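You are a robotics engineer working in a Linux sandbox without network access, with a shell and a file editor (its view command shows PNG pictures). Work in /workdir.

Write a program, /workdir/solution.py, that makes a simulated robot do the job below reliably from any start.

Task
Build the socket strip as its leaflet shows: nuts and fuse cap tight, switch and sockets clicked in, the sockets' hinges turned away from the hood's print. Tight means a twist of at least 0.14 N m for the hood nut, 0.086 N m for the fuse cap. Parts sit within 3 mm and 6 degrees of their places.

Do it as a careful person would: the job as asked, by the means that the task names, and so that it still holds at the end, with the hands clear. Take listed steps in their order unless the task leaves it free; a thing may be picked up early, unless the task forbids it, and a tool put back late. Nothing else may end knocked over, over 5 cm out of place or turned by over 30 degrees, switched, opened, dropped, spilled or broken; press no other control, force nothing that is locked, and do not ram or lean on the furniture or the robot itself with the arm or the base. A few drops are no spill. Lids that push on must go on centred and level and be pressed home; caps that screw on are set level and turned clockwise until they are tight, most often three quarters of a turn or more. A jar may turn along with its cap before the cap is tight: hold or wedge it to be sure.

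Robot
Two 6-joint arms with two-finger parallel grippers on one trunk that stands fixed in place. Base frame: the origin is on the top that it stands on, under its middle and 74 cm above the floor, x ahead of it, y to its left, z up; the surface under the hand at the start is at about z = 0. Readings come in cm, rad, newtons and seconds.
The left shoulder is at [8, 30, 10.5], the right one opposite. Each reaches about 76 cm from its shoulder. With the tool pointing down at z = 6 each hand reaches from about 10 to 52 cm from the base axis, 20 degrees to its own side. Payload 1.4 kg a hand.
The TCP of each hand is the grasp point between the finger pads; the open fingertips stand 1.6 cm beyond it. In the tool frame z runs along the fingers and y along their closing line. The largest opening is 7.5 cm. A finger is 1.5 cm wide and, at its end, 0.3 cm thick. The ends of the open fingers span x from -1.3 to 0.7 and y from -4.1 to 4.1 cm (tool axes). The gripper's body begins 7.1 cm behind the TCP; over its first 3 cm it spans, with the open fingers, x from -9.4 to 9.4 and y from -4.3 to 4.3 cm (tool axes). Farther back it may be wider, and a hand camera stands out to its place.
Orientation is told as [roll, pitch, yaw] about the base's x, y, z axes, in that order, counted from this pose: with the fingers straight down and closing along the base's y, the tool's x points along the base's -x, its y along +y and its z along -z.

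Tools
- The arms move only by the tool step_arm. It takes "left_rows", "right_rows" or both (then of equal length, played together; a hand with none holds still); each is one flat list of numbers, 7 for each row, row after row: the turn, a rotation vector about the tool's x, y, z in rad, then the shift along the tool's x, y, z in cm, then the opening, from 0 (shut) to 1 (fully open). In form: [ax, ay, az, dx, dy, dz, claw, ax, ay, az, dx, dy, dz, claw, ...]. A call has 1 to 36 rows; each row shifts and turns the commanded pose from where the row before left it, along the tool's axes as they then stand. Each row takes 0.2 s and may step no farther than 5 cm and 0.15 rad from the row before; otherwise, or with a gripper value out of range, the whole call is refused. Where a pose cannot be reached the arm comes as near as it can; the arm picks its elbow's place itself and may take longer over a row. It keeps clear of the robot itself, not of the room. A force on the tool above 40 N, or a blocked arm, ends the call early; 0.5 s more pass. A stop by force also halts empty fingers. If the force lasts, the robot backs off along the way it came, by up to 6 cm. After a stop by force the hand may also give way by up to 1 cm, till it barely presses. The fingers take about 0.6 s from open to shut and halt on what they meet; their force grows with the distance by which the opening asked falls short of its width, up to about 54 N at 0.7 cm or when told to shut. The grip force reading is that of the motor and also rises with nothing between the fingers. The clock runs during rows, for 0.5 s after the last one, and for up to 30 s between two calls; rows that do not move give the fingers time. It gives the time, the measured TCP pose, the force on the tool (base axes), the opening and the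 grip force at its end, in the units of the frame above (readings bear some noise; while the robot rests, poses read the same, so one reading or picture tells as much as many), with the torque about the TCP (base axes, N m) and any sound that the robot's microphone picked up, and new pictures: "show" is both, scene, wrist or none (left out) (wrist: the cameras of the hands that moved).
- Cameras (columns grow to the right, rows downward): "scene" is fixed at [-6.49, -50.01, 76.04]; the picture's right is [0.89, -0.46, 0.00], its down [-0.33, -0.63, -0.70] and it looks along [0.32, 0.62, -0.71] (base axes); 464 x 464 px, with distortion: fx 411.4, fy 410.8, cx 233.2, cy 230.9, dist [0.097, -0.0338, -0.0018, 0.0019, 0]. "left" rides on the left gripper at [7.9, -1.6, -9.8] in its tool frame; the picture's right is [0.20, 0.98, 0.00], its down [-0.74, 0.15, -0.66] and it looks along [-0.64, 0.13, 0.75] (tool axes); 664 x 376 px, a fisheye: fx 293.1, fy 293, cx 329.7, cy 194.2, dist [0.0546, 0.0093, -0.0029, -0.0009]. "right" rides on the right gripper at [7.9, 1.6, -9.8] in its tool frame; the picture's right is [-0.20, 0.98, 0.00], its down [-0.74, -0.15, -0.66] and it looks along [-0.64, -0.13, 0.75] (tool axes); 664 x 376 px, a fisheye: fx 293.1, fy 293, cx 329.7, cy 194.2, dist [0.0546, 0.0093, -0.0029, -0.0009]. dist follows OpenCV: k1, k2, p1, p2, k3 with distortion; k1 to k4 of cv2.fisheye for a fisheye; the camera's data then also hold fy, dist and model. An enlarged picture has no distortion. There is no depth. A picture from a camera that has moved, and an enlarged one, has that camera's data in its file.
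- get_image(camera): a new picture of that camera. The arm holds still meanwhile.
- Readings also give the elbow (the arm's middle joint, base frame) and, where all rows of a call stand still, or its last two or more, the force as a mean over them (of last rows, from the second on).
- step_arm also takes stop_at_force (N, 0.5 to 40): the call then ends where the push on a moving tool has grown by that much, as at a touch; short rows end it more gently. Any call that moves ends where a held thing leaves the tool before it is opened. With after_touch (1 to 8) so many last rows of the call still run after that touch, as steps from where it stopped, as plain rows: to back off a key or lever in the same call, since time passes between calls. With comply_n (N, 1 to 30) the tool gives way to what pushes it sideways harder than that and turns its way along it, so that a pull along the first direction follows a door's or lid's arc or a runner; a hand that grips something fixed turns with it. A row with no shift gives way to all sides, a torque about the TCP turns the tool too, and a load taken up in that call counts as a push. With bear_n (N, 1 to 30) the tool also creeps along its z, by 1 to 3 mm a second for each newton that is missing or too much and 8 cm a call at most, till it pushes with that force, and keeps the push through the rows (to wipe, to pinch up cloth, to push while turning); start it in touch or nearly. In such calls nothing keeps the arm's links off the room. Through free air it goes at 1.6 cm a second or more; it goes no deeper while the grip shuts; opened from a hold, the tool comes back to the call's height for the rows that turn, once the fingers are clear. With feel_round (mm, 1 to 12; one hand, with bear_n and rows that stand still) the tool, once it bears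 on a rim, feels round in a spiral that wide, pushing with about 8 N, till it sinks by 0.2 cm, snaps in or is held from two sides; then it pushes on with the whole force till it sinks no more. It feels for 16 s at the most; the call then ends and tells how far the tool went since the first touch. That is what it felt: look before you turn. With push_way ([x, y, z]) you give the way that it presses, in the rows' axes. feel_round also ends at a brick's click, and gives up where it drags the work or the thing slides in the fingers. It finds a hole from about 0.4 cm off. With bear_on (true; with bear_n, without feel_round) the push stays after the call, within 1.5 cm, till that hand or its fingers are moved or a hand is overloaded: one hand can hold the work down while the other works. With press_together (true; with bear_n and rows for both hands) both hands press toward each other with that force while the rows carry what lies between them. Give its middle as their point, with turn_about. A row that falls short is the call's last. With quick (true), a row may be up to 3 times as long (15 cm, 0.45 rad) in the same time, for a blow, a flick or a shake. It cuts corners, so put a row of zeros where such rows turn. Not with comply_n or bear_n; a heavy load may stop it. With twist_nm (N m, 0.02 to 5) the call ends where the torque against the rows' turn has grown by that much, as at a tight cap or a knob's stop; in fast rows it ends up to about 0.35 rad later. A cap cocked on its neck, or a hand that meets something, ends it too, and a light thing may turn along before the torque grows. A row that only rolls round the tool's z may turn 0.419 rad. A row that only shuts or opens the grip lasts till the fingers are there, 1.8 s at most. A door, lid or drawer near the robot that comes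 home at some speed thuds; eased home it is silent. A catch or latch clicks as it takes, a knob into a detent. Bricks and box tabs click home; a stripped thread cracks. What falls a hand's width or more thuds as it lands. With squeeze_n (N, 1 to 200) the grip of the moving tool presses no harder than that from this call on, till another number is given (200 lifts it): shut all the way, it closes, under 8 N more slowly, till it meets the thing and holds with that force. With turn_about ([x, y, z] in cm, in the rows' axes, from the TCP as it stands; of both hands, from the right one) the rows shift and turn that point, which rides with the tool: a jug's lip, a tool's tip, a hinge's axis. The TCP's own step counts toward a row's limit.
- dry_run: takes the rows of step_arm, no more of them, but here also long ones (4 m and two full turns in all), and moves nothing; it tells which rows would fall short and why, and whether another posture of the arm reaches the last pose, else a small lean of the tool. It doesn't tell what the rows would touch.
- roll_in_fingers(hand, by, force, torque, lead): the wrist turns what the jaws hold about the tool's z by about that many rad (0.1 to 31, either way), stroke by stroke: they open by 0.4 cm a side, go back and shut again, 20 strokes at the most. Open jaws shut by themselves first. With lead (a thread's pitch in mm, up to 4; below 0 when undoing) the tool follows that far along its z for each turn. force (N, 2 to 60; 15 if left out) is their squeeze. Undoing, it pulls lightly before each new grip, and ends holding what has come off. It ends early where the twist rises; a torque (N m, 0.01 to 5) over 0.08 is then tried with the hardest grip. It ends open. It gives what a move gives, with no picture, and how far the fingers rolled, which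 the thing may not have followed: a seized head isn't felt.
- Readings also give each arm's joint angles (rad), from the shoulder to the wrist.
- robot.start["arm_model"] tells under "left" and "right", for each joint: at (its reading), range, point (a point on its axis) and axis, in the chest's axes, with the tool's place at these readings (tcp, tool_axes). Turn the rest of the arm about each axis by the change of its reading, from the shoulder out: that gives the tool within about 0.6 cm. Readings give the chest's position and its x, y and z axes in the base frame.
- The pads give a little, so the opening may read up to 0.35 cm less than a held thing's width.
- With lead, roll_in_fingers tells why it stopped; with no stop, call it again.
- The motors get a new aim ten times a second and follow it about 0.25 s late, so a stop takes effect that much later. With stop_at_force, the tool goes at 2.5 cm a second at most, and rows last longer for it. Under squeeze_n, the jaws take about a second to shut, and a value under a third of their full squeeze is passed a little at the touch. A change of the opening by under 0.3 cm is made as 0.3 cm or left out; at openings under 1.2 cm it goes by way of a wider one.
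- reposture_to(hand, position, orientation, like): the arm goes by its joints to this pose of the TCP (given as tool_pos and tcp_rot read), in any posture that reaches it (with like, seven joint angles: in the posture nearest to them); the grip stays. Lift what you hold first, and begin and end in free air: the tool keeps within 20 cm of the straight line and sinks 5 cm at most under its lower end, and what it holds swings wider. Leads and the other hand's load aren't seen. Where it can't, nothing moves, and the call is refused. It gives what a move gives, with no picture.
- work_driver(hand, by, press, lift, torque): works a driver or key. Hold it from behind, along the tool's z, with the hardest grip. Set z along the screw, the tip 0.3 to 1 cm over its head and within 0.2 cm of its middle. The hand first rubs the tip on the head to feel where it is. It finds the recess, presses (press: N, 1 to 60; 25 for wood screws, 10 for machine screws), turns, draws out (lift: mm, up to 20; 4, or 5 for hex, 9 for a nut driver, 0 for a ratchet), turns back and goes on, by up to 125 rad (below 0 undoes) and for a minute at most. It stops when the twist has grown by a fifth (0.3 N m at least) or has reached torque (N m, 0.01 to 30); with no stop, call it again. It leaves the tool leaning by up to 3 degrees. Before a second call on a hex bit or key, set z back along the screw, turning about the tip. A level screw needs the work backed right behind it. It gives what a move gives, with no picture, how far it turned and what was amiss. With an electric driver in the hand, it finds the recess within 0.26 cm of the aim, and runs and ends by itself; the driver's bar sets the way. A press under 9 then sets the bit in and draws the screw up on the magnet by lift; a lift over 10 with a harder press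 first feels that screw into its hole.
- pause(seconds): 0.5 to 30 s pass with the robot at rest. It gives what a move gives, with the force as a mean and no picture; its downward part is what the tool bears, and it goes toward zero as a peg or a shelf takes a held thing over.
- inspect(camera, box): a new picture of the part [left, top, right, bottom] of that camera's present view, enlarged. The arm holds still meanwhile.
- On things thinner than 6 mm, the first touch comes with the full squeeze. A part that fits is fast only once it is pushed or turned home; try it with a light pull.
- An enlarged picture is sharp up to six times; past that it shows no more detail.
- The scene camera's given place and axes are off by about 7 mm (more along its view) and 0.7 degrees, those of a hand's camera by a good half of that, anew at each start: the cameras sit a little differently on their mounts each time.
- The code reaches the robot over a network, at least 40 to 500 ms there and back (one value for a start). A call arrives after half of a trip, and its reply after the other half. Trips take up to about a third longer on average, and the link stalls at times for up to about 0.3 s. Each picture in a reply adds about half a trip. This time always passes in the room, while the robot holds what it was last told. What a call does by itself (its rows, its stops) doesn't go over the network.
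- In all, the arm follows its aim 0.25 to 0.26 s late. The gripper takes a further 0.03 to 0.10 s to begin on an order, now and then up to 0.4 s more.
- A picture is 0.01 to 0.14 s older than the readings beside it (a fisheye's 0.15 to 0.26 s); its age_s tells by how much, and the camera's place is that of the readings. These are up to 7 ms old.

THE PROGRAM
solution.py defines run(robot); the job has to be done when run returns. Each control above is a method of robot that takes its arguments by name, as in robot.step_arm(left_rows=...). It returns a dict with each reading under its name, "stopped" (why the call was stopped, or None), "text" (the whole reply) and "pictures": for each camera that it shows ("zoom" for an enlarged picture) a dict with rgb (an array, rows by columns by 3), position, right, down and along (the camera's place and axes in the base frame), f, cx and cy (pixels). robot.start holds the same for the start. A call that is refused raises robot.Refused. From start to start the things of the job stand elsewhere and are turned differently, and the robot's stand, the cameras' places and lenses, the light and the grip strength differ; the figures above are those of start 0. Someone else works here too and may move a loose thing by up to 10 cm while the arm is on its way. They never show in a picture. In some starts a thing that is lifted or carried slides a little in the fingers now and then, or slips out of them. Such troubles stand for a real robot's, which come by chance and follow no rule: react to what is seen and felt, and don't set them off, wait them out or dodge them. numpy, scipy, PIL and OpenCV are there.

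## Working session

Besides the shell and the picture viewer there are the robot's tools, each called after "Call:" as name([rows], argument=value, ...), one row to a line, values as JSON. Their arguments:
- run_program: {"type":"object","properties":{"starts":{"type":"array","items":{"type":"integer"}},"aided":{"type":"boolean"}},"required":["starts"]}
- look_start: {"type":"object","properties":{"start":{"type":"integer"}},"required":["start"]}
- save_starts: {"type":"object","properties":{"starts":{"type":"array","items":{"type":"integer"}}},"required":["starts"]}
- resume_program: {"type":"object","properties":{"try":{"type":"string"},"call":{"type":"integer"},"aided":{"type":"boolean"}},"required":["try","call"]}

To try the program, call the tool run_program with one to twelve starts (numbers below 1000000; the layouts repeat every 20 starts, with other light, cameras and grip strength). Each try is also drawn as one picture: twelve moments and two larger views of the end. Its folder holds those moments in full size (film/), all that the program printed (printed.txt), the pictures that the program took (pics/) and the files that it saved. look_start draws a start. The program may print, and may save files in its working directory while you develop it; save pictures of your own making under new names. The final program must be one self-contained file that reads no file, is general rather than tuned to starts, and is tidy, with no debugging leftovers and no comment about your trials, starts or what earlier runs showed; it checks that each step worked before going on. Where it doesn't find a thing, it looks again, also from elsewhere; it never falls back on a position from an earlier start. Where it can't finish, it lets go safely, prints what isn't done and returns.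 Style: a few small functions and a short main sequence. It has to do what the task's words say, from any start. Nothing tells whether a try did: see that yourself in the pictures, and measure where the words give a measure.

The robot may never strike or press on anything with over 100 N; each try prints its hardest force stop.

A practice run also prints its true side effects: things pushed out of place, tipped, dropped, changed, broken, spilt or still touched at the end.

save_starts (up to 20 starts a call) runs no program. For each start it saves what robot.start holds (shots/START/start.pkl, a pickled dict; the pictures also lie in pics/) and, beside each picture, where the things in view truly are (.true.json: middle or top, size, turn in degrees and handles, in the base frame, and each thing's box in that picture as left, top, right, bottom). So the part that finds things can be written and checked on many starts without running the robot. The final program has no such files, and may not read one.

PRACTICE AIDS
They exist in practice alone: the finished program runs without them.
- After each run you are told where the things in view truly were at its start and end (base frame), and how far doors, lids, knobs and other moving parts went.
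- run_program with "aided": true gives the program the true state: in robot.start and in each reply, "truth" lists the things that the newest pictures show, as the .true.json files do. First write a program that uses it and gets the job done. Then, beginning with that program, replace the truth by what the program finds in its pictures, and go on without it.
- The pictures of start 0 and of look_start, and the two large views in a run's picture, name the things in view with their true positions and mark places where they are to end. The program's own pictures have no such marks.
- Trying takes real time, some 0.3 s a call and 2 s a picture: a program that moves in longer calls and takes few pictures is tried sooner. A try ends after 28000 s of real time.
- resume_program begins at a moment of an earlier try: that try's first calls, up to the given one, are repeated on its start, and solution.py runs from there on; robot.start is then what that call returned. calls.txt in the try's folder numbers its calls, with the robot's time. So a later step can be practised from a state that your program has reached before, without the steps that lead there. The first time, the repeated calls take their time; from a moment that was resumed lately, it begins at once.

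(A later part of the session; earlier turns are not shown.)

```bash
cd /workdir && wc -l src/*.py && ls runs | tail -5
```

```text
   48 src/a_geometry.py
   99 src/b_solids.py
  133 src/c_shapes.py
  190 src/d_vision.py
  226 src/e_arm.py
  115 src/f_parts.py
   78 src/g_top.py
  118 src/h_scene.py
  111 src/i_motion.py
  168 src/j_plan.py
  119 src/k_search.py
  113 src/l_work.py
  204 src/m_fit.py
  167 src/n_fasten.py
   62 src/o_main.py
 1951 total
040_start214
040_start215
040_start216
040_start217
040_start218
```

```bash
cd /workdir && cat src/e_arm.py src/i_motion.py src/j_plan.py
```

```text
# ---------------------------------------------------------------- arms

JOINTS = [0, 1, 3, 4, 5, 6]
DOWN = spin(y=180)
WIDEST = 7.5
POLE = np.outer(range(0, 40, 3), (0, 0, 1))
DRAG = np.array([0.0045, 0.012, 0.0085, 0.006, 0.005, 0.005])  # rad by which friction keeps each joint behind
STIFFNESS = np.array([80, 80, 80, 10, 10, 10]) * 100  # N cm per rad


class Failure(Exception):
    """A step did not work."""


def pointing(position, yaw=0.0, tilt=0.0):
    """A tool pose with the fingers down, facing yaw, and tilted forward by tilt."""
    return shift(*position) @ spin(z=yaw) @ spin(y=-tilt) @ DOWN


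class Chain:
    """The kinematics of one arm: a swivel, three joints in an upright plane, and a wrist that leans and rolls."""

    def __init__(self, start, hand):
        model, chest = start["arm_model"][hand], np.array(start["chest position"])
        self.zero, self.points, self.axes = (np.array(model[key])[JOINTS] for key in ("at", "point", "axis"))
        self.points = self.points + chest
        self.axes /= norm(self.axes, axis=1, keepdims=True)
        self.low, self.high = np.array(model["range"])[JOINTS].T
        self.home = pose(model["tcp"] + chest, Rotation.from_matrix(np.transpose(model["tool_axes"])).as_matrix())
        self.foot = self.points[0] * [1, 1, 0]
        lean, roll = apply(inv(self.home), self.points[4:])
        self.wrist = np.r_[roll[:2], lean[2]]
        self.links = norm(np.diff([*self.points[1:4], apply(self.home, self.wrist)], axis=0), axis=1)
        self.shoulder = complex(self.points[1, 2], norm((self.points[1] - self.foot)[:2]))
        self.signs = np.sign(self.axes[range(6), [2, 1, 1, 1, 0, 2]])
        self.datum = self.zero - self.signs * self.bends(self.home)

    def posture(self, angles):
        """The tool's pose, the joints' axes and a point on each."""
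        turn, offset, axes, points = np.eye(3), np.zeros(3), np.zeros((6, 3)), np.zeros((6, 3))
        for i, angle in enumerate(angles - self.zero):
            axes[i], points[i] = turn @ self.axes[i], turn @ self.points[i] + offset
            turn = turn @ cv2.Rodrigues(self.axes[i] * angle)[0]
            offset = points[i] - turn @ self.points[i]
        return pose(offset, turn) @ self.home, axes, points

    def motion(self, angles):
        """The tool's pose and how each joint shifts and turns it."""
        frame, axes, points = self.posture(angles)
        return frame, np.vstack([np.cross(axes, frame[:3, 3] - points).T, axes.T])

    def spine(self, angles):
        """Points along the middle of the arm, from its foot to its wrist."""
        frame, _, points = self.posture(angles)
        joints = [self.foot + [0, 0, 3], *points[1:4], apply(frame, self.wrist)]
        return np.vstack([np.linspace(a, b, 9) for a, b in zip(joints, joints[1:])])

    def tool(self, angles):
        return self.posture(angles)[0]

    def bends(self, frame):
        """The angles between the links that put the tool at the frame; not numbers if it is too far."""
        x, y, z = apply(frame, self.wrist) - self.foot
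        swivel = np.arctan2(y, x)
        turn = pose(turn=(0, 0, -swivel)) @ frame @ DOWN
        pitch, lean, roll = np.arctan2(turn[0, 2], turn[2, 2]), -np.arcsin(turn[1, 2]), np.arctan2(*turn[1, :2])
        upper, fore, hand = self.links
        span = complex(z, np.hypot(x, y)) + hand * np.exp(1j * pitch) - self.shoulder
        cosine = (abs(span) ** 2 - upper ** 2 - fore ** 2) / (2 * upper * fore)
        elbow = np.arccos(cosine) if abs(cosine) < 0.98 else np.nan
        rise = np.angle(span) - np.angle(upper + fore * np.exp(1j * elbow))
        return np.array([swivel, rise, elbow, pitch - rise - elbow, lean, roll])

    def solve(self, frame):
        return self.datum + self.signs * self.bends(frame)

    def polish(self, frame, angles):
        """Bring angles that nearly give the frame right onto it."""
        now, rates = self.motion(angles)
        miss = np.r_[frame[:3, 3] - now[:3, 3], cv2.Rodrigues(frame[:3, :3] @ now[:3, :3].T)[0].ravel()]
        return angles + np.linalg.solve(rates, miss)


class Arm:
    """One arm with its camera. Its error, six joint offsets and a shift, is found by looking."""

    def __init__(self, robot, hand):
        self.robot, self.hand, self.chain = robot, hand, Chain(robot.start, hand)
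        self.lens = robot.start["pictures"][hand]
        self.error, self.opening, self.load, self.grip = np.zeros(9), WIDEST, None, None
        self.partner, self.snags = None, []  # snags are the postures in which it has been blocked
        self.note(robot.start)
        self.aim, self.command = self.read, self.tool
        axes = Rotation.from_matrix(np.transpose([self.lens[key] for key in ("right", "down", "along")]))
        self.mount = inv(self.tool) @ pose(self.lens["position"], axes.as_matrix())

    def note(self, reply):
        self.reply = reply
        turn = Rotation.from_euler("xyz", self.reading("tcp_rot")).as_matrix()
        frame = pose(self.reading("tool_pos"), turn) @ DOWN
        self.read = self.chain.polish(frame, np.array(self.reading("joint angles"))[JOINTS])

    def reading(self, name):
        return self.reply[f"{self.hand}_{name}"]

    def tool_at(self, angles):
        """Where the tool truly is at these readings."""
        return shift(*self.error[6:]) @ self.chain.tool(angles + self.error[:6])

    @property
    def tool(self):
        return self.tool_at(self.read)

    @property
    def width(self):
        return self.reading("gripper_width")

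    @property
    def spine(self):
        return self.chain.spine(self.read)

    def solve(self, frame):
        """The readings at which the tool is truly at the frame."""
        frame = shift(*-self.error[6:]) @ frame
        angles = self.chain.solve(frame)
        if np.isnan(angles).any():
            raise Failure(f"the {self.hand} arm is too short")
        return self.chain.polish(frame, angles) - self.error[:6]

    def room(self, frame):
        """By how many rad the joints stay within their limits with the tool at the frame."""
        angles = self.chain.solve(shift(*-self.error[6:]) @ frame) - self.error[:6]
        room = np.minimum(angles - self.chain.low, self.chain.high - angles).min()
        return -1.0 if np.isnan(room) else room

    def rows(self, route, pace=1.0):
        """Rows, rounded as the robot takes them, through a list of joint angles, and the pose that they command."""
        rows, begin, command = [], self.aim, self.command
        for goal in np.clip(route, self.chain.low + 0.003, self.chain.high - 0.003):
            for count in itertools.count(max(1, int(np.abs(goal - begin).max() / 0.2 / pace))):
                frames = [self.chain.tool(angles) for angles in np.linspace(begin, goal, count + 1)]
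                steps = [twist(inv(a) @ b) for a, b in zip(frames, frames[1:])]
                if max(max(norm(step[:3]) / 4.8, norm(step[3:]) / 0.148) for step in steps) < pace:
                    break
            for frame in frames[1:]:
                step = twist(inv(command) @ frame)
                way, turn = step[:3].round(2), step[3:].round(4)
                rows.append([*turn, *way, self.opening / WIDEST])
                command = command @ pose(way, turn)
            begin = goal
        return np.array(rows), command

    def allows(self, route):
        """Whether the robot can follow the route without meeting itself, by its readings and as it truly stands."""
        route = [*route, route[-1] + self.error[:6]]
        rows = next(rows for rows, _ in (self.rows(route, pace) for pace in (1, 2, 4)) if len(rows) <= 36)
        return "fall short" not in self.robot.dry_run(**{self.hand + "_rows": rows.ravel().tolist()})["text"]

    def reset_aims(self):
        """Tell both arms to stay where they are, so that their aims are known again."""
        self.partner.note(self.reply)
        for arm in (self.partner, self):
            arm.aim, arm.command = arm.read, arm.chain.tool(arm.read)
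            arm.note(self.robot.reposture_to(hand=arm.hand, position=arm.reading("tool_pos"),
                                             orientation=arm.reading("tcp_rot")))

    def play(self, route, pace=1.0, **options):
        """Follow the route; returns whether it ran to its end."""
        rows, self.command = self.rows(route, pace)
        self.aim = np.clip(route[-1], self.chain.low + 0.003, self.chain.high - 0.003)
        for first in range(0, len(rows), 36):
            self.note(self.robot.step_arm(**{self.hand + "_rows": rows[first:first + 36].ravel().tolist()}, **options))
            if self.reply["stopped"] or "out of reach" in self.reply["text"]:
                if "blocked" in self.reply["text"] or "out of reach" in self.reply["text"]:
                    self.snags.append(self.read)
                self.reset_aims()
                return False
        return True

    def picture(self, point, radius):
        """An enlarged picture of what lies within the radius round a point."""
        seen = apply(inv(self.tool @ self.mount), point)
        lens = self.lens
        matrix = np.array([[lens["f"], 0, lens["cx"]], [0, lens["fy"], lens["cy"]], [0, 0, 1]])
        middle = cv2.fisheye.projectPoints(seen[None, None], np.zeros(3), np.zeros(3), matrix, np.array(lens["dist"]))[0]
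        half = np.clip(lens["f"] * np.arctan(radius / norm(seen)), 56, 230) * np.array([1, 0.5])
        middle = np.clip(middle.ravel(), half, lens["rgb"].shape[1::-1] - half)
        reply = self.robot.inspect(camera=self.hand, box=np.r_[middle - half, middle + half].astype(int).tolist())
        return HandPicture(self, reply["pictures"]["zoom"])


class HandPicture(Picture):
    """A picture from a hand's camera, whose place follows the arm's calibration."""

    def __init__(self, arm, data):
        super().__init__(data, None)
        self.arm, self.read, self.width = arm, arm.read, round(arm.width, 1)
        self.update()
        hidden = np.zeros(self.rgb.shape[:2], np.uint8)
        loads = [apply(arm.grip, arm.load.shape.points)] if arm.load else []
        for points in [solid.points for solid in hand_shape(self.width).solids[:5]] + loads:
            cv2.fillConvexPoly(hidden, cv2.convexHull(self.pixels(apply(self.tool, points)).astype(np.int32)), 1)
        hand = apply(arm.partner.tool, [(0, 0, -3), (-5, 0, -9), (6, 0, -9)])
        for point in [*arm.spine, *arm.partner.spine, *hand, *POLE]:
            depth = apply(inv(self.frame), point)[2]
            if depth > 10:
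                cv2.circle(hidden, self.pixels(point).astype(int).tolist(), int(4.5 * self.f / depth), 1, -1)
        self.free = 1 - cv2.dilate(hidden, np.ones((15, 15)))

    def tones(self):
        """The picture's tones, balanced by the mat, which fills most of what lies below the camera."""
        pixels = np.mgrid[:self.size[0]:8, :self.size[1]:8].reshape(2, -1).T
        rays = self.rays(pixels)
        below = (self.free[pixels[:, 1], pixels[:, 0]] > 0) & (rays[:, 2] < -0.6 * norm(rays, axis=1))
        colours = self.rgb[pixels[below, 1], pixels[below, 0]]
        off = (tones(colours) - tones(MAT))[:, :2]
        for width in (0.15, 0.08, 0.04):
            near = norm(off, axis=1) < max(width, np.percentile(norm(off, axis=1), 10))
            off -= np.median(off[near], axis=0)
        return tones(cv2.blur(self.rgb, (3, 3)) * (MAT / np.median(colours[near], axis=0)))

    def update(self):
        self.tool = self.arm.tool_at(self.read)
        self.frame = self.tool @ self.arm.mount
        self.fingers = Body(finger_shape(self.width), self.tool, blind=True)
# ---------------------------------------------------------------- moving

CRUISE = 7.5  # the height at which fingertips and loads cross the table
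ROOM = 0.04  # rad that joints keep from their limits


def lowest(arm, frame):
    """The height of the lowest point of the hand and its load with the tool at the frame."""
    points = hand_shape(round(arm.opening, 1)).points
    if arm.load:
        points = np.vstack([points, apply(arm.grip, arm.load.shape.points)])
    return apply(frame, points)[:, 2].min()


def raised(arm, frame, height=CRUISE):
    """The frame lifted till all is above the height, and leaned outward as far as the joints need it."""
    x, y, _ = frame[:3, 3] - arm.chain.foot
    axis = np.array([y, -x, 0]) / np.hypot(x, y)
    for inward, lean in itertools.product((0, 3, 6), np.radians(np.arange(0, 50, 2))):
        leaned = pose(frame[:3, 3] + inward * np.cross(axis, [0, 0, 1]), pose(turn=axis * lean)[:3, :3] @ frame[:3, :3])
        leaned = shift(z=max(height - lowest(arm, leaned), 0)) @ leaned
        if arm.room(leaned) > ROOM / 2:
            return leaned
    raise Failure("the arm cannot rise there")


def straight(arm, start, end, step=2.5):
    """Joint angles along the straight way between two frames."""
    way = twist(inv(start) @ end)
    count = 1 + int(max(norm(way[:3]) / step, norm(way[3:]) / 0.14))
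    frames = [start @ pose(*np.split(way * share / count, 2)) for share in range(1, count)]
    return [*(arm.solve(frame) for frame in frames if arm.room(frame) > -1), arm.solve(end)]


def leading(arm, route):
    """The route with its end pushed on by as much as friction keeps the joints back."""
    before = [arm.read, *route][-2]
    return [*route[:-1], route[-1] + DRAG * np.tanh((route[-1] - before) / 0.003)]


def upright_way(arm, frame):
    """Joint angles from the frame straight up, as far as the joints allow, and on to the height for crossing."""
    top = raised(arm, frame)
    rungs = [shift(z=z) @ frame for z in np.arange(0, min(top[2, 3] - frame[2, 3], 4.6), 1.5)]
    rungs = [frame, *itertools.takewhile(lambda rung: arm.room(rung) > 0, rungs[1:])]
    return [*map(arm.solve, rungs), *straight(arm, rungs[-1], top)]


def way_to(arm, frame):
    """The route up, across the table and down to the frame."""
    up, down = upright_way(arm, arm.tool), upright_way(arm, frame)[::-1]
    between = np.linspace(up[-1], down[0], 2 + int(np.abs(up[-1] - down[0]).max() / 0.4))[1:-1]
    return [*up[1:], *(arm.solve(raised(arm, arm.tool_at(angles), CRUISE - 0.5)) for angles in between), *down]


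def travel(arm, frame):
    route = leading(arm, way_to(arm, frame))
    if not arm.play([*route, route[-1]]):
        raise Failure("the arm was stopped on its way")


def move(arm, frame, step=2.5, **options):
    return arm.play(leading(arm, straight(arm, arm.tool, frame, step)), **options)


def shaking(route, first, last, shoulder=1.0):
    """The route with a shake on it that frees the joints from friction; its size goes from first to last."""
    sizes = np.linspace(first, last, len(route)) * (-1) ** np.arange(len(route))
    return [*(np.array(route) + sizes[:, None] * DRAG * [1, shoulder, -1, 1, 1, 1]), route[-1]]


def settle(arm, frame, tolerance=0.08, tries=3):
    """Bring the tool right to the frame."""
    goal = aim = arm.solve(frame)
    for _ in range(tries):
        miss = twist(inv(frame) @ arm.tool)
        if norm(miss[:2]) < tolerance and abs(miss[2]) < 2 * tolerance and norm(miss[3:]) < 0.01:
            break
        arm.play(shaking([aim] * 8, 1.8, 0.6))
        aim = aim + 0.5 * (goal - arm.read)


def ease_up(arm, height):
    """Rise straight up with the joints kept free, so that the hand does not swerve."""
    rungs = [shift(z=z) @ arm.tool for z in np.linspace(0, height, 2 + int(abs(height) / 0.35))[1:]]
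    route = [arm.solve(rung) for rung in itertools.takewhile(lambda rung: arm.room(rung) > -0.02, rungs)]
    arm.play(shaking(route or [arm.read], 1.2, 1.2))


def pushing(arm, angles, force):
    """The aim that makes the soft joints push the tool down with the force while they stand at the angles."""
    return angles - force * arm.chain.motion(angles + arm.error[:6])[1][2] / STIFFNESS


def press(arm, force):
    """Push straight down with the force, and let up again."""
    arm.play([pushing(arm, arm.read, share * force) for share in (0.2, 0.4, 0.6, 0.8, 1, 1, 1)])
    arm.play([pushing(arm, arm.read, share * force) for share in (0.6, 0.3, 0)])


def set_fingers(arm, opening, **options):
    arm.opening = opening
    arm.play([arm.aim], **options)


def park(arm):
    """Fold the arm up, out of the other's way."""
    side = np.sign(arm.chain.foot[1])
    spot = pointing(arm.chain.foot + [21, 5 * side, 21], 13 * side, 30)
    if norm((arm.tool - spot)[:3, 3]) > 4:
        travel(arm, spot)
# ---------------------------------------------------------------- choosing an arm and a grip

# In a part's frame: where the fingertips go, which way the tool faces, and the part's width between the fingers.
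Hold = namedtuple("Hold", "tips yaw width")
HOLDS = {
    "bar": [Hold((0, 0, 0.3), yaw, 0.6) for yaw in (0, 180)],
    "gland": [Hold((-2.05, 0, 0.7), 0, 2.77), Hold((-1.5, 0, 0.75), 180, 2.77)],
    "block": [Hold((0, 0, 0.85), yaw, 1.8 if yaw % 180 else 3.8) for yaw in range(0, 360, 90)],
    "hood": [Hold((0, 0, 1.6), yaw, 6) for yaw in (0, 180)],
    "nut": [Hold((0, 0, 0.3), yaw, 2.14) for yaw in range(0, 360, 30)],
    "fuse": [Hold((0, 0, 2.1), yaw, 0.6) for yaw in range(0, 360, 30)],
    "cap": [Hold((0, 0, 0.6), yaw, 1.94) for yaw in range(0, 360, 30)],
    "switch": [Hold((0, 0, 1.35), yaw, 3.3) for yaw in (0, 180)],
    "socket": [Hold((0, 0, 3.07), yaw, 4.35) for yaw in (90, 270)],
}
TILTS, LEANS = (0, 10, 20, 30, 40, -15, -30), (0, 8, -8, 16, -16)
Grip = namedtuple("Grip", "cost arm hold tilt lean gape goal", defaults=[0, 0, None, None])


def tool_for(hold, tilt=0, lean=0):
    """The tool's pose in the part's frame, tilted about the fingers' closing line and leaned to a side."""
    rise = np.abs(np.sin(np.radians([tilt, lean]))) @ [0.5, hold.width / 3 * (hold.tips[2] < 1)]
    return shift(z=rise) @ pointing(hold.tips, hold.yaw, tilt) @ spin(x=lean) @ shift(z=-FINGERTIP)


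def holding(part, grip):
    """The tool's pose once the fingers are shut. Only a bar is narrow enough to follow their lean."""
    return tool_for(grip.hold, grip.tilt, 0 if part.kind == "bar" else grip.lean)


def clearance(scene, part, tool, width):
    """The gap, up to 1 cm, between the hand and everything but the part."""
    hand = hand_shape(round(width, 1))
    gap = min(1, 3 * apply(tool, hand.points)[:, 2].min())
    for other in scene.obstacles(but=part):
        if other.shape.gap(apply(inv(other.frame), tool[None, :3, 3]), 17) < 17:
            gap = other.shape.gap(apply(inv(other.frame) @ tool, hand.wire), gap)
            gap = hand.gap(apply(inv(tool) @ other.frame, other.shape.points), gap)
    return gap


def risk(scene, arm, part, tool, width, rise=2.5):
    """How undesirable it is to have the hand there and rise from there: infinite if it cannot be."""
    room = arm.room(tool)
    room = min(room, arm.room(shift(z=rise) @ tool)) if room > 0 else 0
    gap = clearance(scene, part, tool, width) if room > ROOM / 2 else -1
    if gap < -0.4:
        return np.inf
    snags = sum(np.exp(-norm(arm.solve(tool) - snag) ** 2 / 0.15) for snag in arm.snags)
    cramped = max(15 - norm((tool[:3, 3] - arm.chain.foot)[:2]), 0) / 2
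    return 0.15 / room + 10 * (1 - gap) ** 3 + 20 * snags + cramped


def ranked(grips):
    return sorted((grip for grip in grips if grip.cost < np.inf), key=lambda grip: grip.cost)


def leaning(grips):
    return [grip._replace(cost=grip.cost + (lean / 5) ** 2, lean=lean) for grip in grips for lean in LEANS]


def taking(scene, part, start, grips, most=8):
    """The best of the grips that can be had with the part at the start; among others the fingers open less."""
    found = []
    for grip in ranked(grips):
        if len(found) >= most and grip.cost > found[most - 1].cost:
            break
        for spare, extra in ((1.4, 0), (0.7, 2)):
            gape = min(grip.hold.width + spare, WIDEST)
            cost = risk(scene, grip.arm, part, start @ tool_for(grip.hold, grip.tilt, grip.lean), gape, 1.8)
            found = ranked([*found, grip._replace(cost=grip.cost + cost + extra, gape=gape)])
            if cost < 3:
                break
    return found[:most]


def leaving(scene, part, grip, goals):
    """The grip with the best of the goals for it to leave the part at."""
    costs = [risk(scene, grip.arm, part, goal @ holding(part, grip), grip.hold.width + 0.3) for goal in goals]
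    return grip._replace(cost=grip.cost + min(costs), goal=goals[np.argmin(costs)])


def seating_grips(scene, part):
    """The grips with which the part can be brought to the mouth of its seat: upright, unless the part is round."""
    mouth = shift(z=FITS[part.kind].entry) @ scene.strip.frame @ part.seat
    goals = [mouth @ spin(z=turn) for turn in range(0, 360, part.symmetry or 30)]
    holds, grips = HOLDS[part.kind], []
    for arm, tilt in itertools.product(scene.arms, [0] if part.symmetry else TILTS[:3]):
        if part.symmetry:
            grips += [leaving(scene, part, Grip(0, arm, hold), goals) for hold in holds]
        elif part.kind == "fuse" or len(yaw_span(arm, apply(mouth, (0, 0, 0.5)))) > 12:
            grip = leaving(scene, part, Grip((tilt / 8) ** 2, arm, holds[0], tilt), goals)
            grips += [grip._replace(hold=hold, goal=grip.goal @ spin(z=-hold.yaw)) for hold in holds]
    return ranked(grips)


def yaw_span(arm, point):
    """The longest run of headings, clockwise in steps of 10 degrees, in which the hand can stand over a point."""
    runs = itertools.groupby(range(360, -361, -10), lambda yaw: arm.room(pointing(point, yaw)) > 0.08)
    return max((list(yaws) for fine, yaws in runs if fine), key=len, default=[])


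def free_places(scene, part):
    """Poses on the open table between the arms and the strip where the part would have room."""
    x, y = scene.strip.frame[:2, 3]
    spots = itertools.product(np.arange(17, x + 13, 2.0), np.arange(y - 28, y + 28, 2.0))
    places = [shift(*spot) @ spin(z=turn) for spot in spots for turn in range(0, 360, 30)]
    outline = part.shape.points * [1, 1, 0] if part.is_long else disc(part.radius, [0], MAT, sides=8).points
    outline = np.vstack([outline * share + [0, 0, 0.2] for share in (0, 0.3, 0.6, 1)])[::1 + len(outline) // 20]
    points = np.array([apply(place, outline) for place in places])
    room = np.full(len(places), 2.5)
    for other in scene.obstacles(but=part):
        local = apply(inv(other.frame), points)
        outside = np.maximum(other.low - local, local - other.high)[..., :2]
        room = np.minimum(room, norm(np.maximum(outside, 0), axis=2).min(1))
    return [place for place, gap in zip(places, room) if gap >= max(np.sort(room)[-200], 1)]


def relay_grips(scene, part, seating):
    """Grips that bring the part to a free place from which a seating grip can take it."""
    grips = [Grip((tilt / 15) ** 2, arm, hold, tilt) for arm in scene.arms for hold in HOLDS[part.kind] for tilt in TILTS]
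    seating = [grip for grip in seating if grip.cost < seating[0].cost + 2][:None if part.symmetry else 1]
    places, found = free_places(scene, part), []
    ease = [max(grip.arm.room(place @ tool_for(grip.hold, grip.tilt)) for grip in seating) for place in places]
    for grip in taking(scene, part, part.frame, leaning(grips) if part.symmetry else grips, 24):
        tool = holding(part, grip)
        merit = [min(room, grip.arm.room(place @ tool), 0.3) - 0.002 * norm((place - part.frame)[:2, 3])
                 for place, room in zip(places, ease)]
        goals = [places[index] for index in np.argsort(merit)[-12:]]
        goals = [goal for goal in goals if any(then.cost < seating[0].cost + 3 for then in taking(scene, part, goal, seating, 1))]
        found += [leaving(scene, part, grip, goals)] if goals else []
    return ranked(found)


def load_gap(arm, angles):
    """How far the load stays from the middle of the robot's pole and arms."""
    if not arm.load:
        return np.inf
    robot = np.vstack([arm.chain.spine(angles)[:24], arm.partner.spine, POLE])
    local = apply(inv(arm.tool_at(angles) @ arm.grip), robot)
    return norm(local - np.clip(local, arm.load.low, arm.load.high), axis=1).min()


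def can_reach(arm, tool):
    """Whether the arm and its load can get to a pose without meeting the robot, once the other arm is out of the way."""
    park(arm.partner)
    with contextlib.suppress(Failure):
        route = way_to(arm, tool)
        return all(load_gap(arm, angles) >= min(load_gap(arm, arm.read) - 0.5, 8) for angles in route) and arm.allows(route)


def grip_options(scene, part):
    """Grips for a part, the best first, and whether they can seat it; if not, they have a free place as their goal."""
    seating = seating_grips(scene, part)
    direct = taking(scene, part, part.frame, leaning(seating) if part.kind == "bar" else seating)
    easy = [grip for grip in direct if grip.cost < seating[0].cost + 6]
    yield from ((grip, True) for grip in easy)
    options = [(grip.cost, grip, True) for grip in direct[len(easy):]]
    if seating and part is not scene.fuse:
        options += [(grip.cost + seating[0].cost + 3, grip, False) for grip in relay_grips(scene, part, seating)]
    yield from (option[1:] for option in sorted(options, key=lambda option: option[0]))


def choose_grip(scene, part):
    for grip, direct in grip_options(scene, part):
        if can_reach(grip.arm, part.frame @ tool_for(grip.hold, grip.tilt, grip.lean)):
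            return grip, direct
    raise Failure(f"no hand can take the {part.name}")
```

```bash
cd /workdir && cat src/k_search.py src/l_work.py src/o_main.py
```

```text
# ---------------------------------------------------------------- finding things

# The order in which parts are looked for: those that could be taken for others come first.
SEARCH_ORDER = ["hood", "socket", "switch", "block", "cap", "holder", "bar", "gland", "nut"]
WORK_AREA = (-26, 2.5, 0), np.array([26, 34.5])  # its middle, from the leaflet's foot, and half its size
EYE_HEIGHT = 26


def viewpoints(scene, points, earlier):
    """Arms and tool poses for looking at points on the table: the best first, and not as pictures were taken before."""
    middle, options = np.mean(points, axis=0) * [1, 1, 0], []
    arms = [arm for arm in scene.arms if arm.load] or scene.arms
    for arm, yaw, tilt, side in itertools.product(arms, range(0, 360, 20), (-15, 0, 15, 30, 45), (-0.45, 0, 0.45)):
        tool = pointing((0, 0, 0), yaw, tilt)
        ray = (tool @ arm.mount)[:3, :3] @ (side, -0.45, 1)
        tool = shift(*middle + EYE_HEIGHT * ray / ray[2] - (tool @ arm.mount)[:3, 3]) @ tool
        tool = shift(z=max(CRUISE + 1 - lowest(arm, tool), 0)) @ tool
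        if arm.room(tool) > ROOM and norm((tool[:3, 3] - arm.chain.foot)[:2]) > 21:
            across, down, depth = apply(inv(tool @ arm.mount), points).T
            angles, hidden = arm.solve(tool), arm.load is not None and arm.load.kind == "hood" and not side
            cost = 25 * (1 - (ray[2] / norm(ray)) ** 4) + 12 * np.hypot(across / depth, 1.8 * (down / depth + 0.45)).max()
            cost += sum(15 * max(1 - norm(angles - picture.read), 0) for picture in earlier if picture.arm is arm)
            cost += 2 * norm(angles - arm.read) + 50 * (hidden or load_gap(arm, angles) < 9)
            options.append((cost, arm, tool))
    return [option[1:] for option in sorted(options, key=lambda option: option[0])]


def view(scene, points, earlier=()):
    """A list with a wide picture of points on the table; it is empty if no hand can get there."""
    for arm, tool in viewpoints(scene, points, earlier)[:12]:
        if clearance(scene, arm.load, tool, WIDEST) == 1 and can_reach(arm, tool):
            if not arm.load:
                arm.opening = WIDEST
            with contextlib.suppress(Failure):
                travel(arm, tool)
            return [arm.picture(apply(arm.tool @ arm.mount, (0, 0, 10)), 1000)]
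    return []


def search(scene, part, hints=()):
    """Look for a part where it was or seems to be, then all over the work area; returns the pictures that this took."""
    part = scene.holder if part is scene.fuse else part
    near = [] if part.frame is None else [part.ends(part.frame)] * 3
    pictures, least = [], GOOD if part is scene.strip else SURE
    for points in near + [[spot] for spot in [*hints, *scene.spots * 2]]:
        for _ in range(3):
            latest = view(scene, points, pictures)
            pictures += latest
            fit = latest and scene.spot(latest, part, np.mean(points, axis=0), 18, closely=not part.is_long)
            if not fit or fit.quality < least - 0.12:
                break
            if fit.quality > least and clarity(latest[0], part, fit.frame) > 0.1:
                scene.place(part, fit.frame, pictures[-2:])
                return pictures
            points = part.ends(fit.frame)
    raise Failure(f"the {part.name} is not to be seen")


def find_workplace(scene, pictures):
    """The workplace reaches from the yellow line on the base's right to the wooden foot of the leaflet behind it."""
    x, y = scene.strip.frame[:2, 3]
    ahead, right = level_grid((x + 10, y - 14), (x + 36, y + 14), 0), level_grid((x - 15, y - 44), (x + 15, y - 18), 0)
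    wood, yellow = likeness(pictures, ahead, WOOD).mean(0), likeness(pictures, right, YELLOW).mean(1)
    rise = wood[GRID:] - wood[:-GRID]
    if min(rise.max(), yellow.max()) < 0.08:
        raise Failure("the bounds of the workplace are not to be seen")
    scene.set_workplace(shift(ahead[0, rise.argmax(), 0] + 0.2, right[yellow.argmax(), 0, 1] + 31.1))


def find_part(scene, pictures, part):
    """Find a part in pictures of the work area. Black ones, which look like shadows, always get a closer look."""
    middle, reach = apply(scene.workplace, WORK_AREA[0]), WORK_AREA[1]
    fit = scene.spot(pictures, part, middle, reach)
    if fit.quality > SURE and SIGNS[part.name][0] != BLACK:
        return scene.place(part, fit.frame, pictures)
    frames = [fit.frame] if fit.quality > FAIR else []
    frames += [tries[0] for _, tries in likely_places(pictures, part, middle[:2], reach, scene.obstacles(but=part))[:4]]
    search(scene, part, [apply(frame, part.centre) for frame in frames])


def survey(scene):
    """Find the base, look over the work area round it and note where the parts are."""
    scene.arms[0].reset_aims()
    for arm in scene.arms:
        park(arm)
        if not any(find_fingers(arm.picture(arm.tool[:3, 3], radius)) for radius in (5.6, 7, 4.8)):
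            raise Failure(f"the {arm.hand} camera does not show its fingers")
    scene.spots = [(32, y, 0) for y in (20, 5, 35, -10, 50, -25)]
    pictures = search(scene, scene.strip)
    rows = [[(x, y, 0) for x in (-18, -2, 14)][::way] for y, way in ((28, 1), (10, -1), (-8, 1), (-26, -1))]
    scene.spots = list(scene.strip.frame[:3, 3] + np.vstack(rows))
    for spot in scene.spots[::-1]:
        pictures += view(scene, [spot])
    scene.place(scene.strip, scene.strip.frame, pictures)
    find_workplace(scene, pictures)
    for part in (part for kind in SEARCH_ORDER for part in scene.parts if part.kind == kind):
        find_part(scene, pictures, part)
    for picture in pictures:
        picture.update()
    find_workplace(scene, pictures)


def confirm(scene, arm, part, least):
    """Look closely at a part under the hand and correct its place; returns whether it was seen there."""
    in_holder = part is scene.fuse and part.frame[2, 3] < 1
    part = scene.holder if in_holder else part
    picture = arm.picture(part.middle, max(part.radius + 1.5, 4.5))
    scene.calibration.forget(part, 0.4, 4)
    fit = scene.match(picture, part.body, scene.calibration.expect(picture, part)[1])
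    if part.frame[2, 3] < 0.2 and part.radius < 4:
        rival = scene.spot([picture], part, part.middle, 2.5)
        if rival.quality > max(fit.quality + 0.015, least) and not part.is_near(rival.frame, 0.5, 10):
            fit, part.frame = rival, flat(rival.frame)
    if fit.quality > least:
        scene.measure(picture, part, FAIR)
        scene.make_room(part)
    if in_holder:
        scene.fuse.frame = part.frame @ shift(z=0.4)
    return fit.quality > least
# ---------------------------------------------------------------- picking and placing

SQUEEZE = {"fuse": 15, "hood": 30}
HARDEST = 200


def in_fingers(arm, along, turn):
    """The covariance of the load's pose: it can slide along the pads and turn about the closing line."""
    back = np.kron(np.eye(2), arm.grip[:3, :3].T)
    return back @ leeway([along, 0.07, 0.6 * along], [0.2 + 0.25 * turn, turn, 0.5 + 0.25 * turn]) @ back.T


def measure_load(scene, picture, along, turn):
    """Fit the part in the hand; a good fit corrects the grip."""
    arm = picture.arm
    fit = scene.match(picture, Body(arm.load.shape, picture.tool @ arm.grip), in_fingers(arm, along, turn))
    seen = fit.quality > (FAINT if arm.load is scene.fuse else GOOD)
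    if seen:
        arm.grip = inv(picture.tool) @ fit.frame
    return seen


def look_at_load(scene, arm):
    """Find how the load lies in the fingers, even if it has slid."""
    part = arm.load
    picture = arm.picture(apply(arm.tool @ arm.grip, (part.low + part.high) / 2), max(part.radius + 1.5, 4))
    return measure_load(scene, picture, 0.2, 1) or measure_load(scene, picture, 0.6, 10)


def grasp(arm, tool, width, squeeze):
    """Bring the open fingers round something that is so wide, and close them."""
    move(arm, shift(z=0.25) @ tool)
    settle(arm, tool, 0.12, 2)
    if norm((arm.tool - tool)[:3, 3] * [1, 1, 0.7]) > 0.5:
        arm.snags.append(arm.read)
        raise Failure(f"the {arm.hand} hand does not get to its grip")
    set_fingers(arm, 0, squeeze_n=squeeze)
    if abs(arm.width + 0.05 - width) > 0.4:
        set_fingers(arm, min(max(width, arm.width) + 1, WIDEST))
        raise Failure(f"the {arm.hand} fingers missed their grip")


def reach_for(scene, part, grip, least):
    """Bring the open hand over a part; returns whether that is seen where it was thought to be."""
    before, tool = part.frame, tool_for(grip.hold, grip.tilt, grip.lean)
    grip.arm.opening = grip.gape
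    travel(grip.arm, raised(grip.arm, part.frame @ tool, part.frame[2, 3] + part.high[2] + 1))
    if not confirm(scene, grip.arm, part, least):
        search(scene, part)
        return False
    return part.is_near(before, 1.5, 12)


def pick(scene, part, grip):
    arm = grip.arm
    grasp(arm, part.frame @ tool_for(grip.hold, grip.tilt, grip.lean), grip.hold.width, SQUEEZE.get(part.kind, 45))
    # The pads centre the part; the rest is as the hand has met it.
    ideal, met = inv(holding(part, grip)), inv(arm.tool) @ part.frame
    along, _, down = apply(met, grip.hold.tips) - apply(ideal, grip.hold.tips)
    arm.load, arm.grip = part, shift(along, 0, down) @ ideal
    if part.frame[2, 3] > 0.2:
        ease_up(arm, 2)
    travel(arm, raised(arm, arm.tool))
    if not look_at_load(scene, arm):
        raise Failure(f"the {part.name} is not to be seen in the fingers")


def release(arm):
    """Open the fingers a little round the load."""
    part = arm.load
    part.frame, arm.load = arm.tool @ arm.grip, None
    arm.play([arm.read])
    set_fingers(arm, WIDEST if part.kind == "hood" else max(arm.width + 0.8, 1.3))


def let_go(arm):
    """Release the load and draw the fingers off it."""
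    part = arm.load
    release(arm)
    ease_up(arm, apply(part.frame, part.shape.points)[:, 2].max() - lowest(arm, arm.tool) + 0.8)


def put_down(scene, arm, place):
    part = arm.load
    travel(arm, shift(z=1) @ place @ inv(arm.grip))
    arm.play(shaking(straight(arm, arm.tool, shift(z=-0.15) @ place @ inv(arm.grip), 0.2), 1.2, 0.6))
    let_go(arm)
    part.frame = flat(part.frame)


def set_aside(scene, arm):
    put_down(scene, arm, max(free_places(scene, arm.load), key=lambda place: arm.room(place @ inv(arm.grip))))


def fetch(scene, part):
    """Take the part in a grip that can seat it, by way of a free place if need be; returns the arm."""
    least = SURE
    for _ in range(7):
        for arm in scene.arms:
            if arm.load is part:
                return arm
        if part.frame is None:
            search(scene, part)
        grip, direct = choose_grip(scene, part)
        if direct:
            part.seat = inv(scene.strip.frame) @ shift(z=-FITS[part.kind].entry) @ grip.goal
        if not reach_for(scene, part, grip, least if part.frame[2, 3] < 0.2 or part is scene.fuse else FAIR):
            least = GOOD
            continue
        pick(scene, part, grip)
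        if not direct:
            put_down(scene, grip.arm, grip.goal)
    raise Failure(f"the {part.name} cannot be brought to hand")
# ---------------------------------------------------------------- the job


def get_clear(arm):
    """Raise the hand, with nothing in its fingers but its load."""
    if not arm.load and not arm.opening:
        set_fingers(arm, min(arm.width + 0.8, WIDEST))
    if lowest(arm, arm.tool) < 6:
        ease_up(arm, min(6.5 - lowest(arm, arm.tool), 3))
        travel(arm, raised(arm, arm.tool))


def take_stock(scene, part, anew):
    """After a mishap: get the hands clear and find the strip again; to begin anew, the part is put down."""
    for arm in scene.arms:
        if arm.load and part.entered:
            release(arm)
        elif arm.load and arm.width < HOLDS[part.kind][0].width / 3:
            part.frame, arm.load = flat(arm.tool @ arm.grip), None
        get_clear(arm)
    search(scene, scene.strip)
    for arm in scene.arms:
        if anew and arm.load and part is not scene.fuse:
            set_aside(scene, arm)


def mount(scene, part):
    arm = None
    for attempt in range(5):
        try:
            if attempt:
                take_stock(scene, part, anew=attempt > 1)
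            arm = arm if part.entered else fetch(scene, part)
            FITTERS[part.kind](scene, arm, part)
            return scene.seat(part)
        except (Failure, scene.robot.Refused) as failure:
            print(f"{part.name}: {failure}")
    raise Failure(f"the {part.name} could not be fitted")


def withdraw(scene):
    """Put down whatever is still held and fold the arms up."""
    for arm in scene.arms:
        with contextlib.suppress(Failure, scene.robot.Refused):
            if arm.load and arm.load.entered:
                release(arm)
            get_clear(arm)
            if arm.load:
                set_aside(scene, arm)
            park(arm)


def run(robot):
    scene = Scene(robot)
    try:
        survey(scene)
        for part in scene.kit:
            mount(scene, part)
        print("The socket strip is built.")
    except (Failure, robot.Refused) as failure:
        print(f"Stopped: {failure}. Not fitted:", ", ".join(part.name for part in scene.kit if part not in scene.seated))
    withdraw(scene)
```

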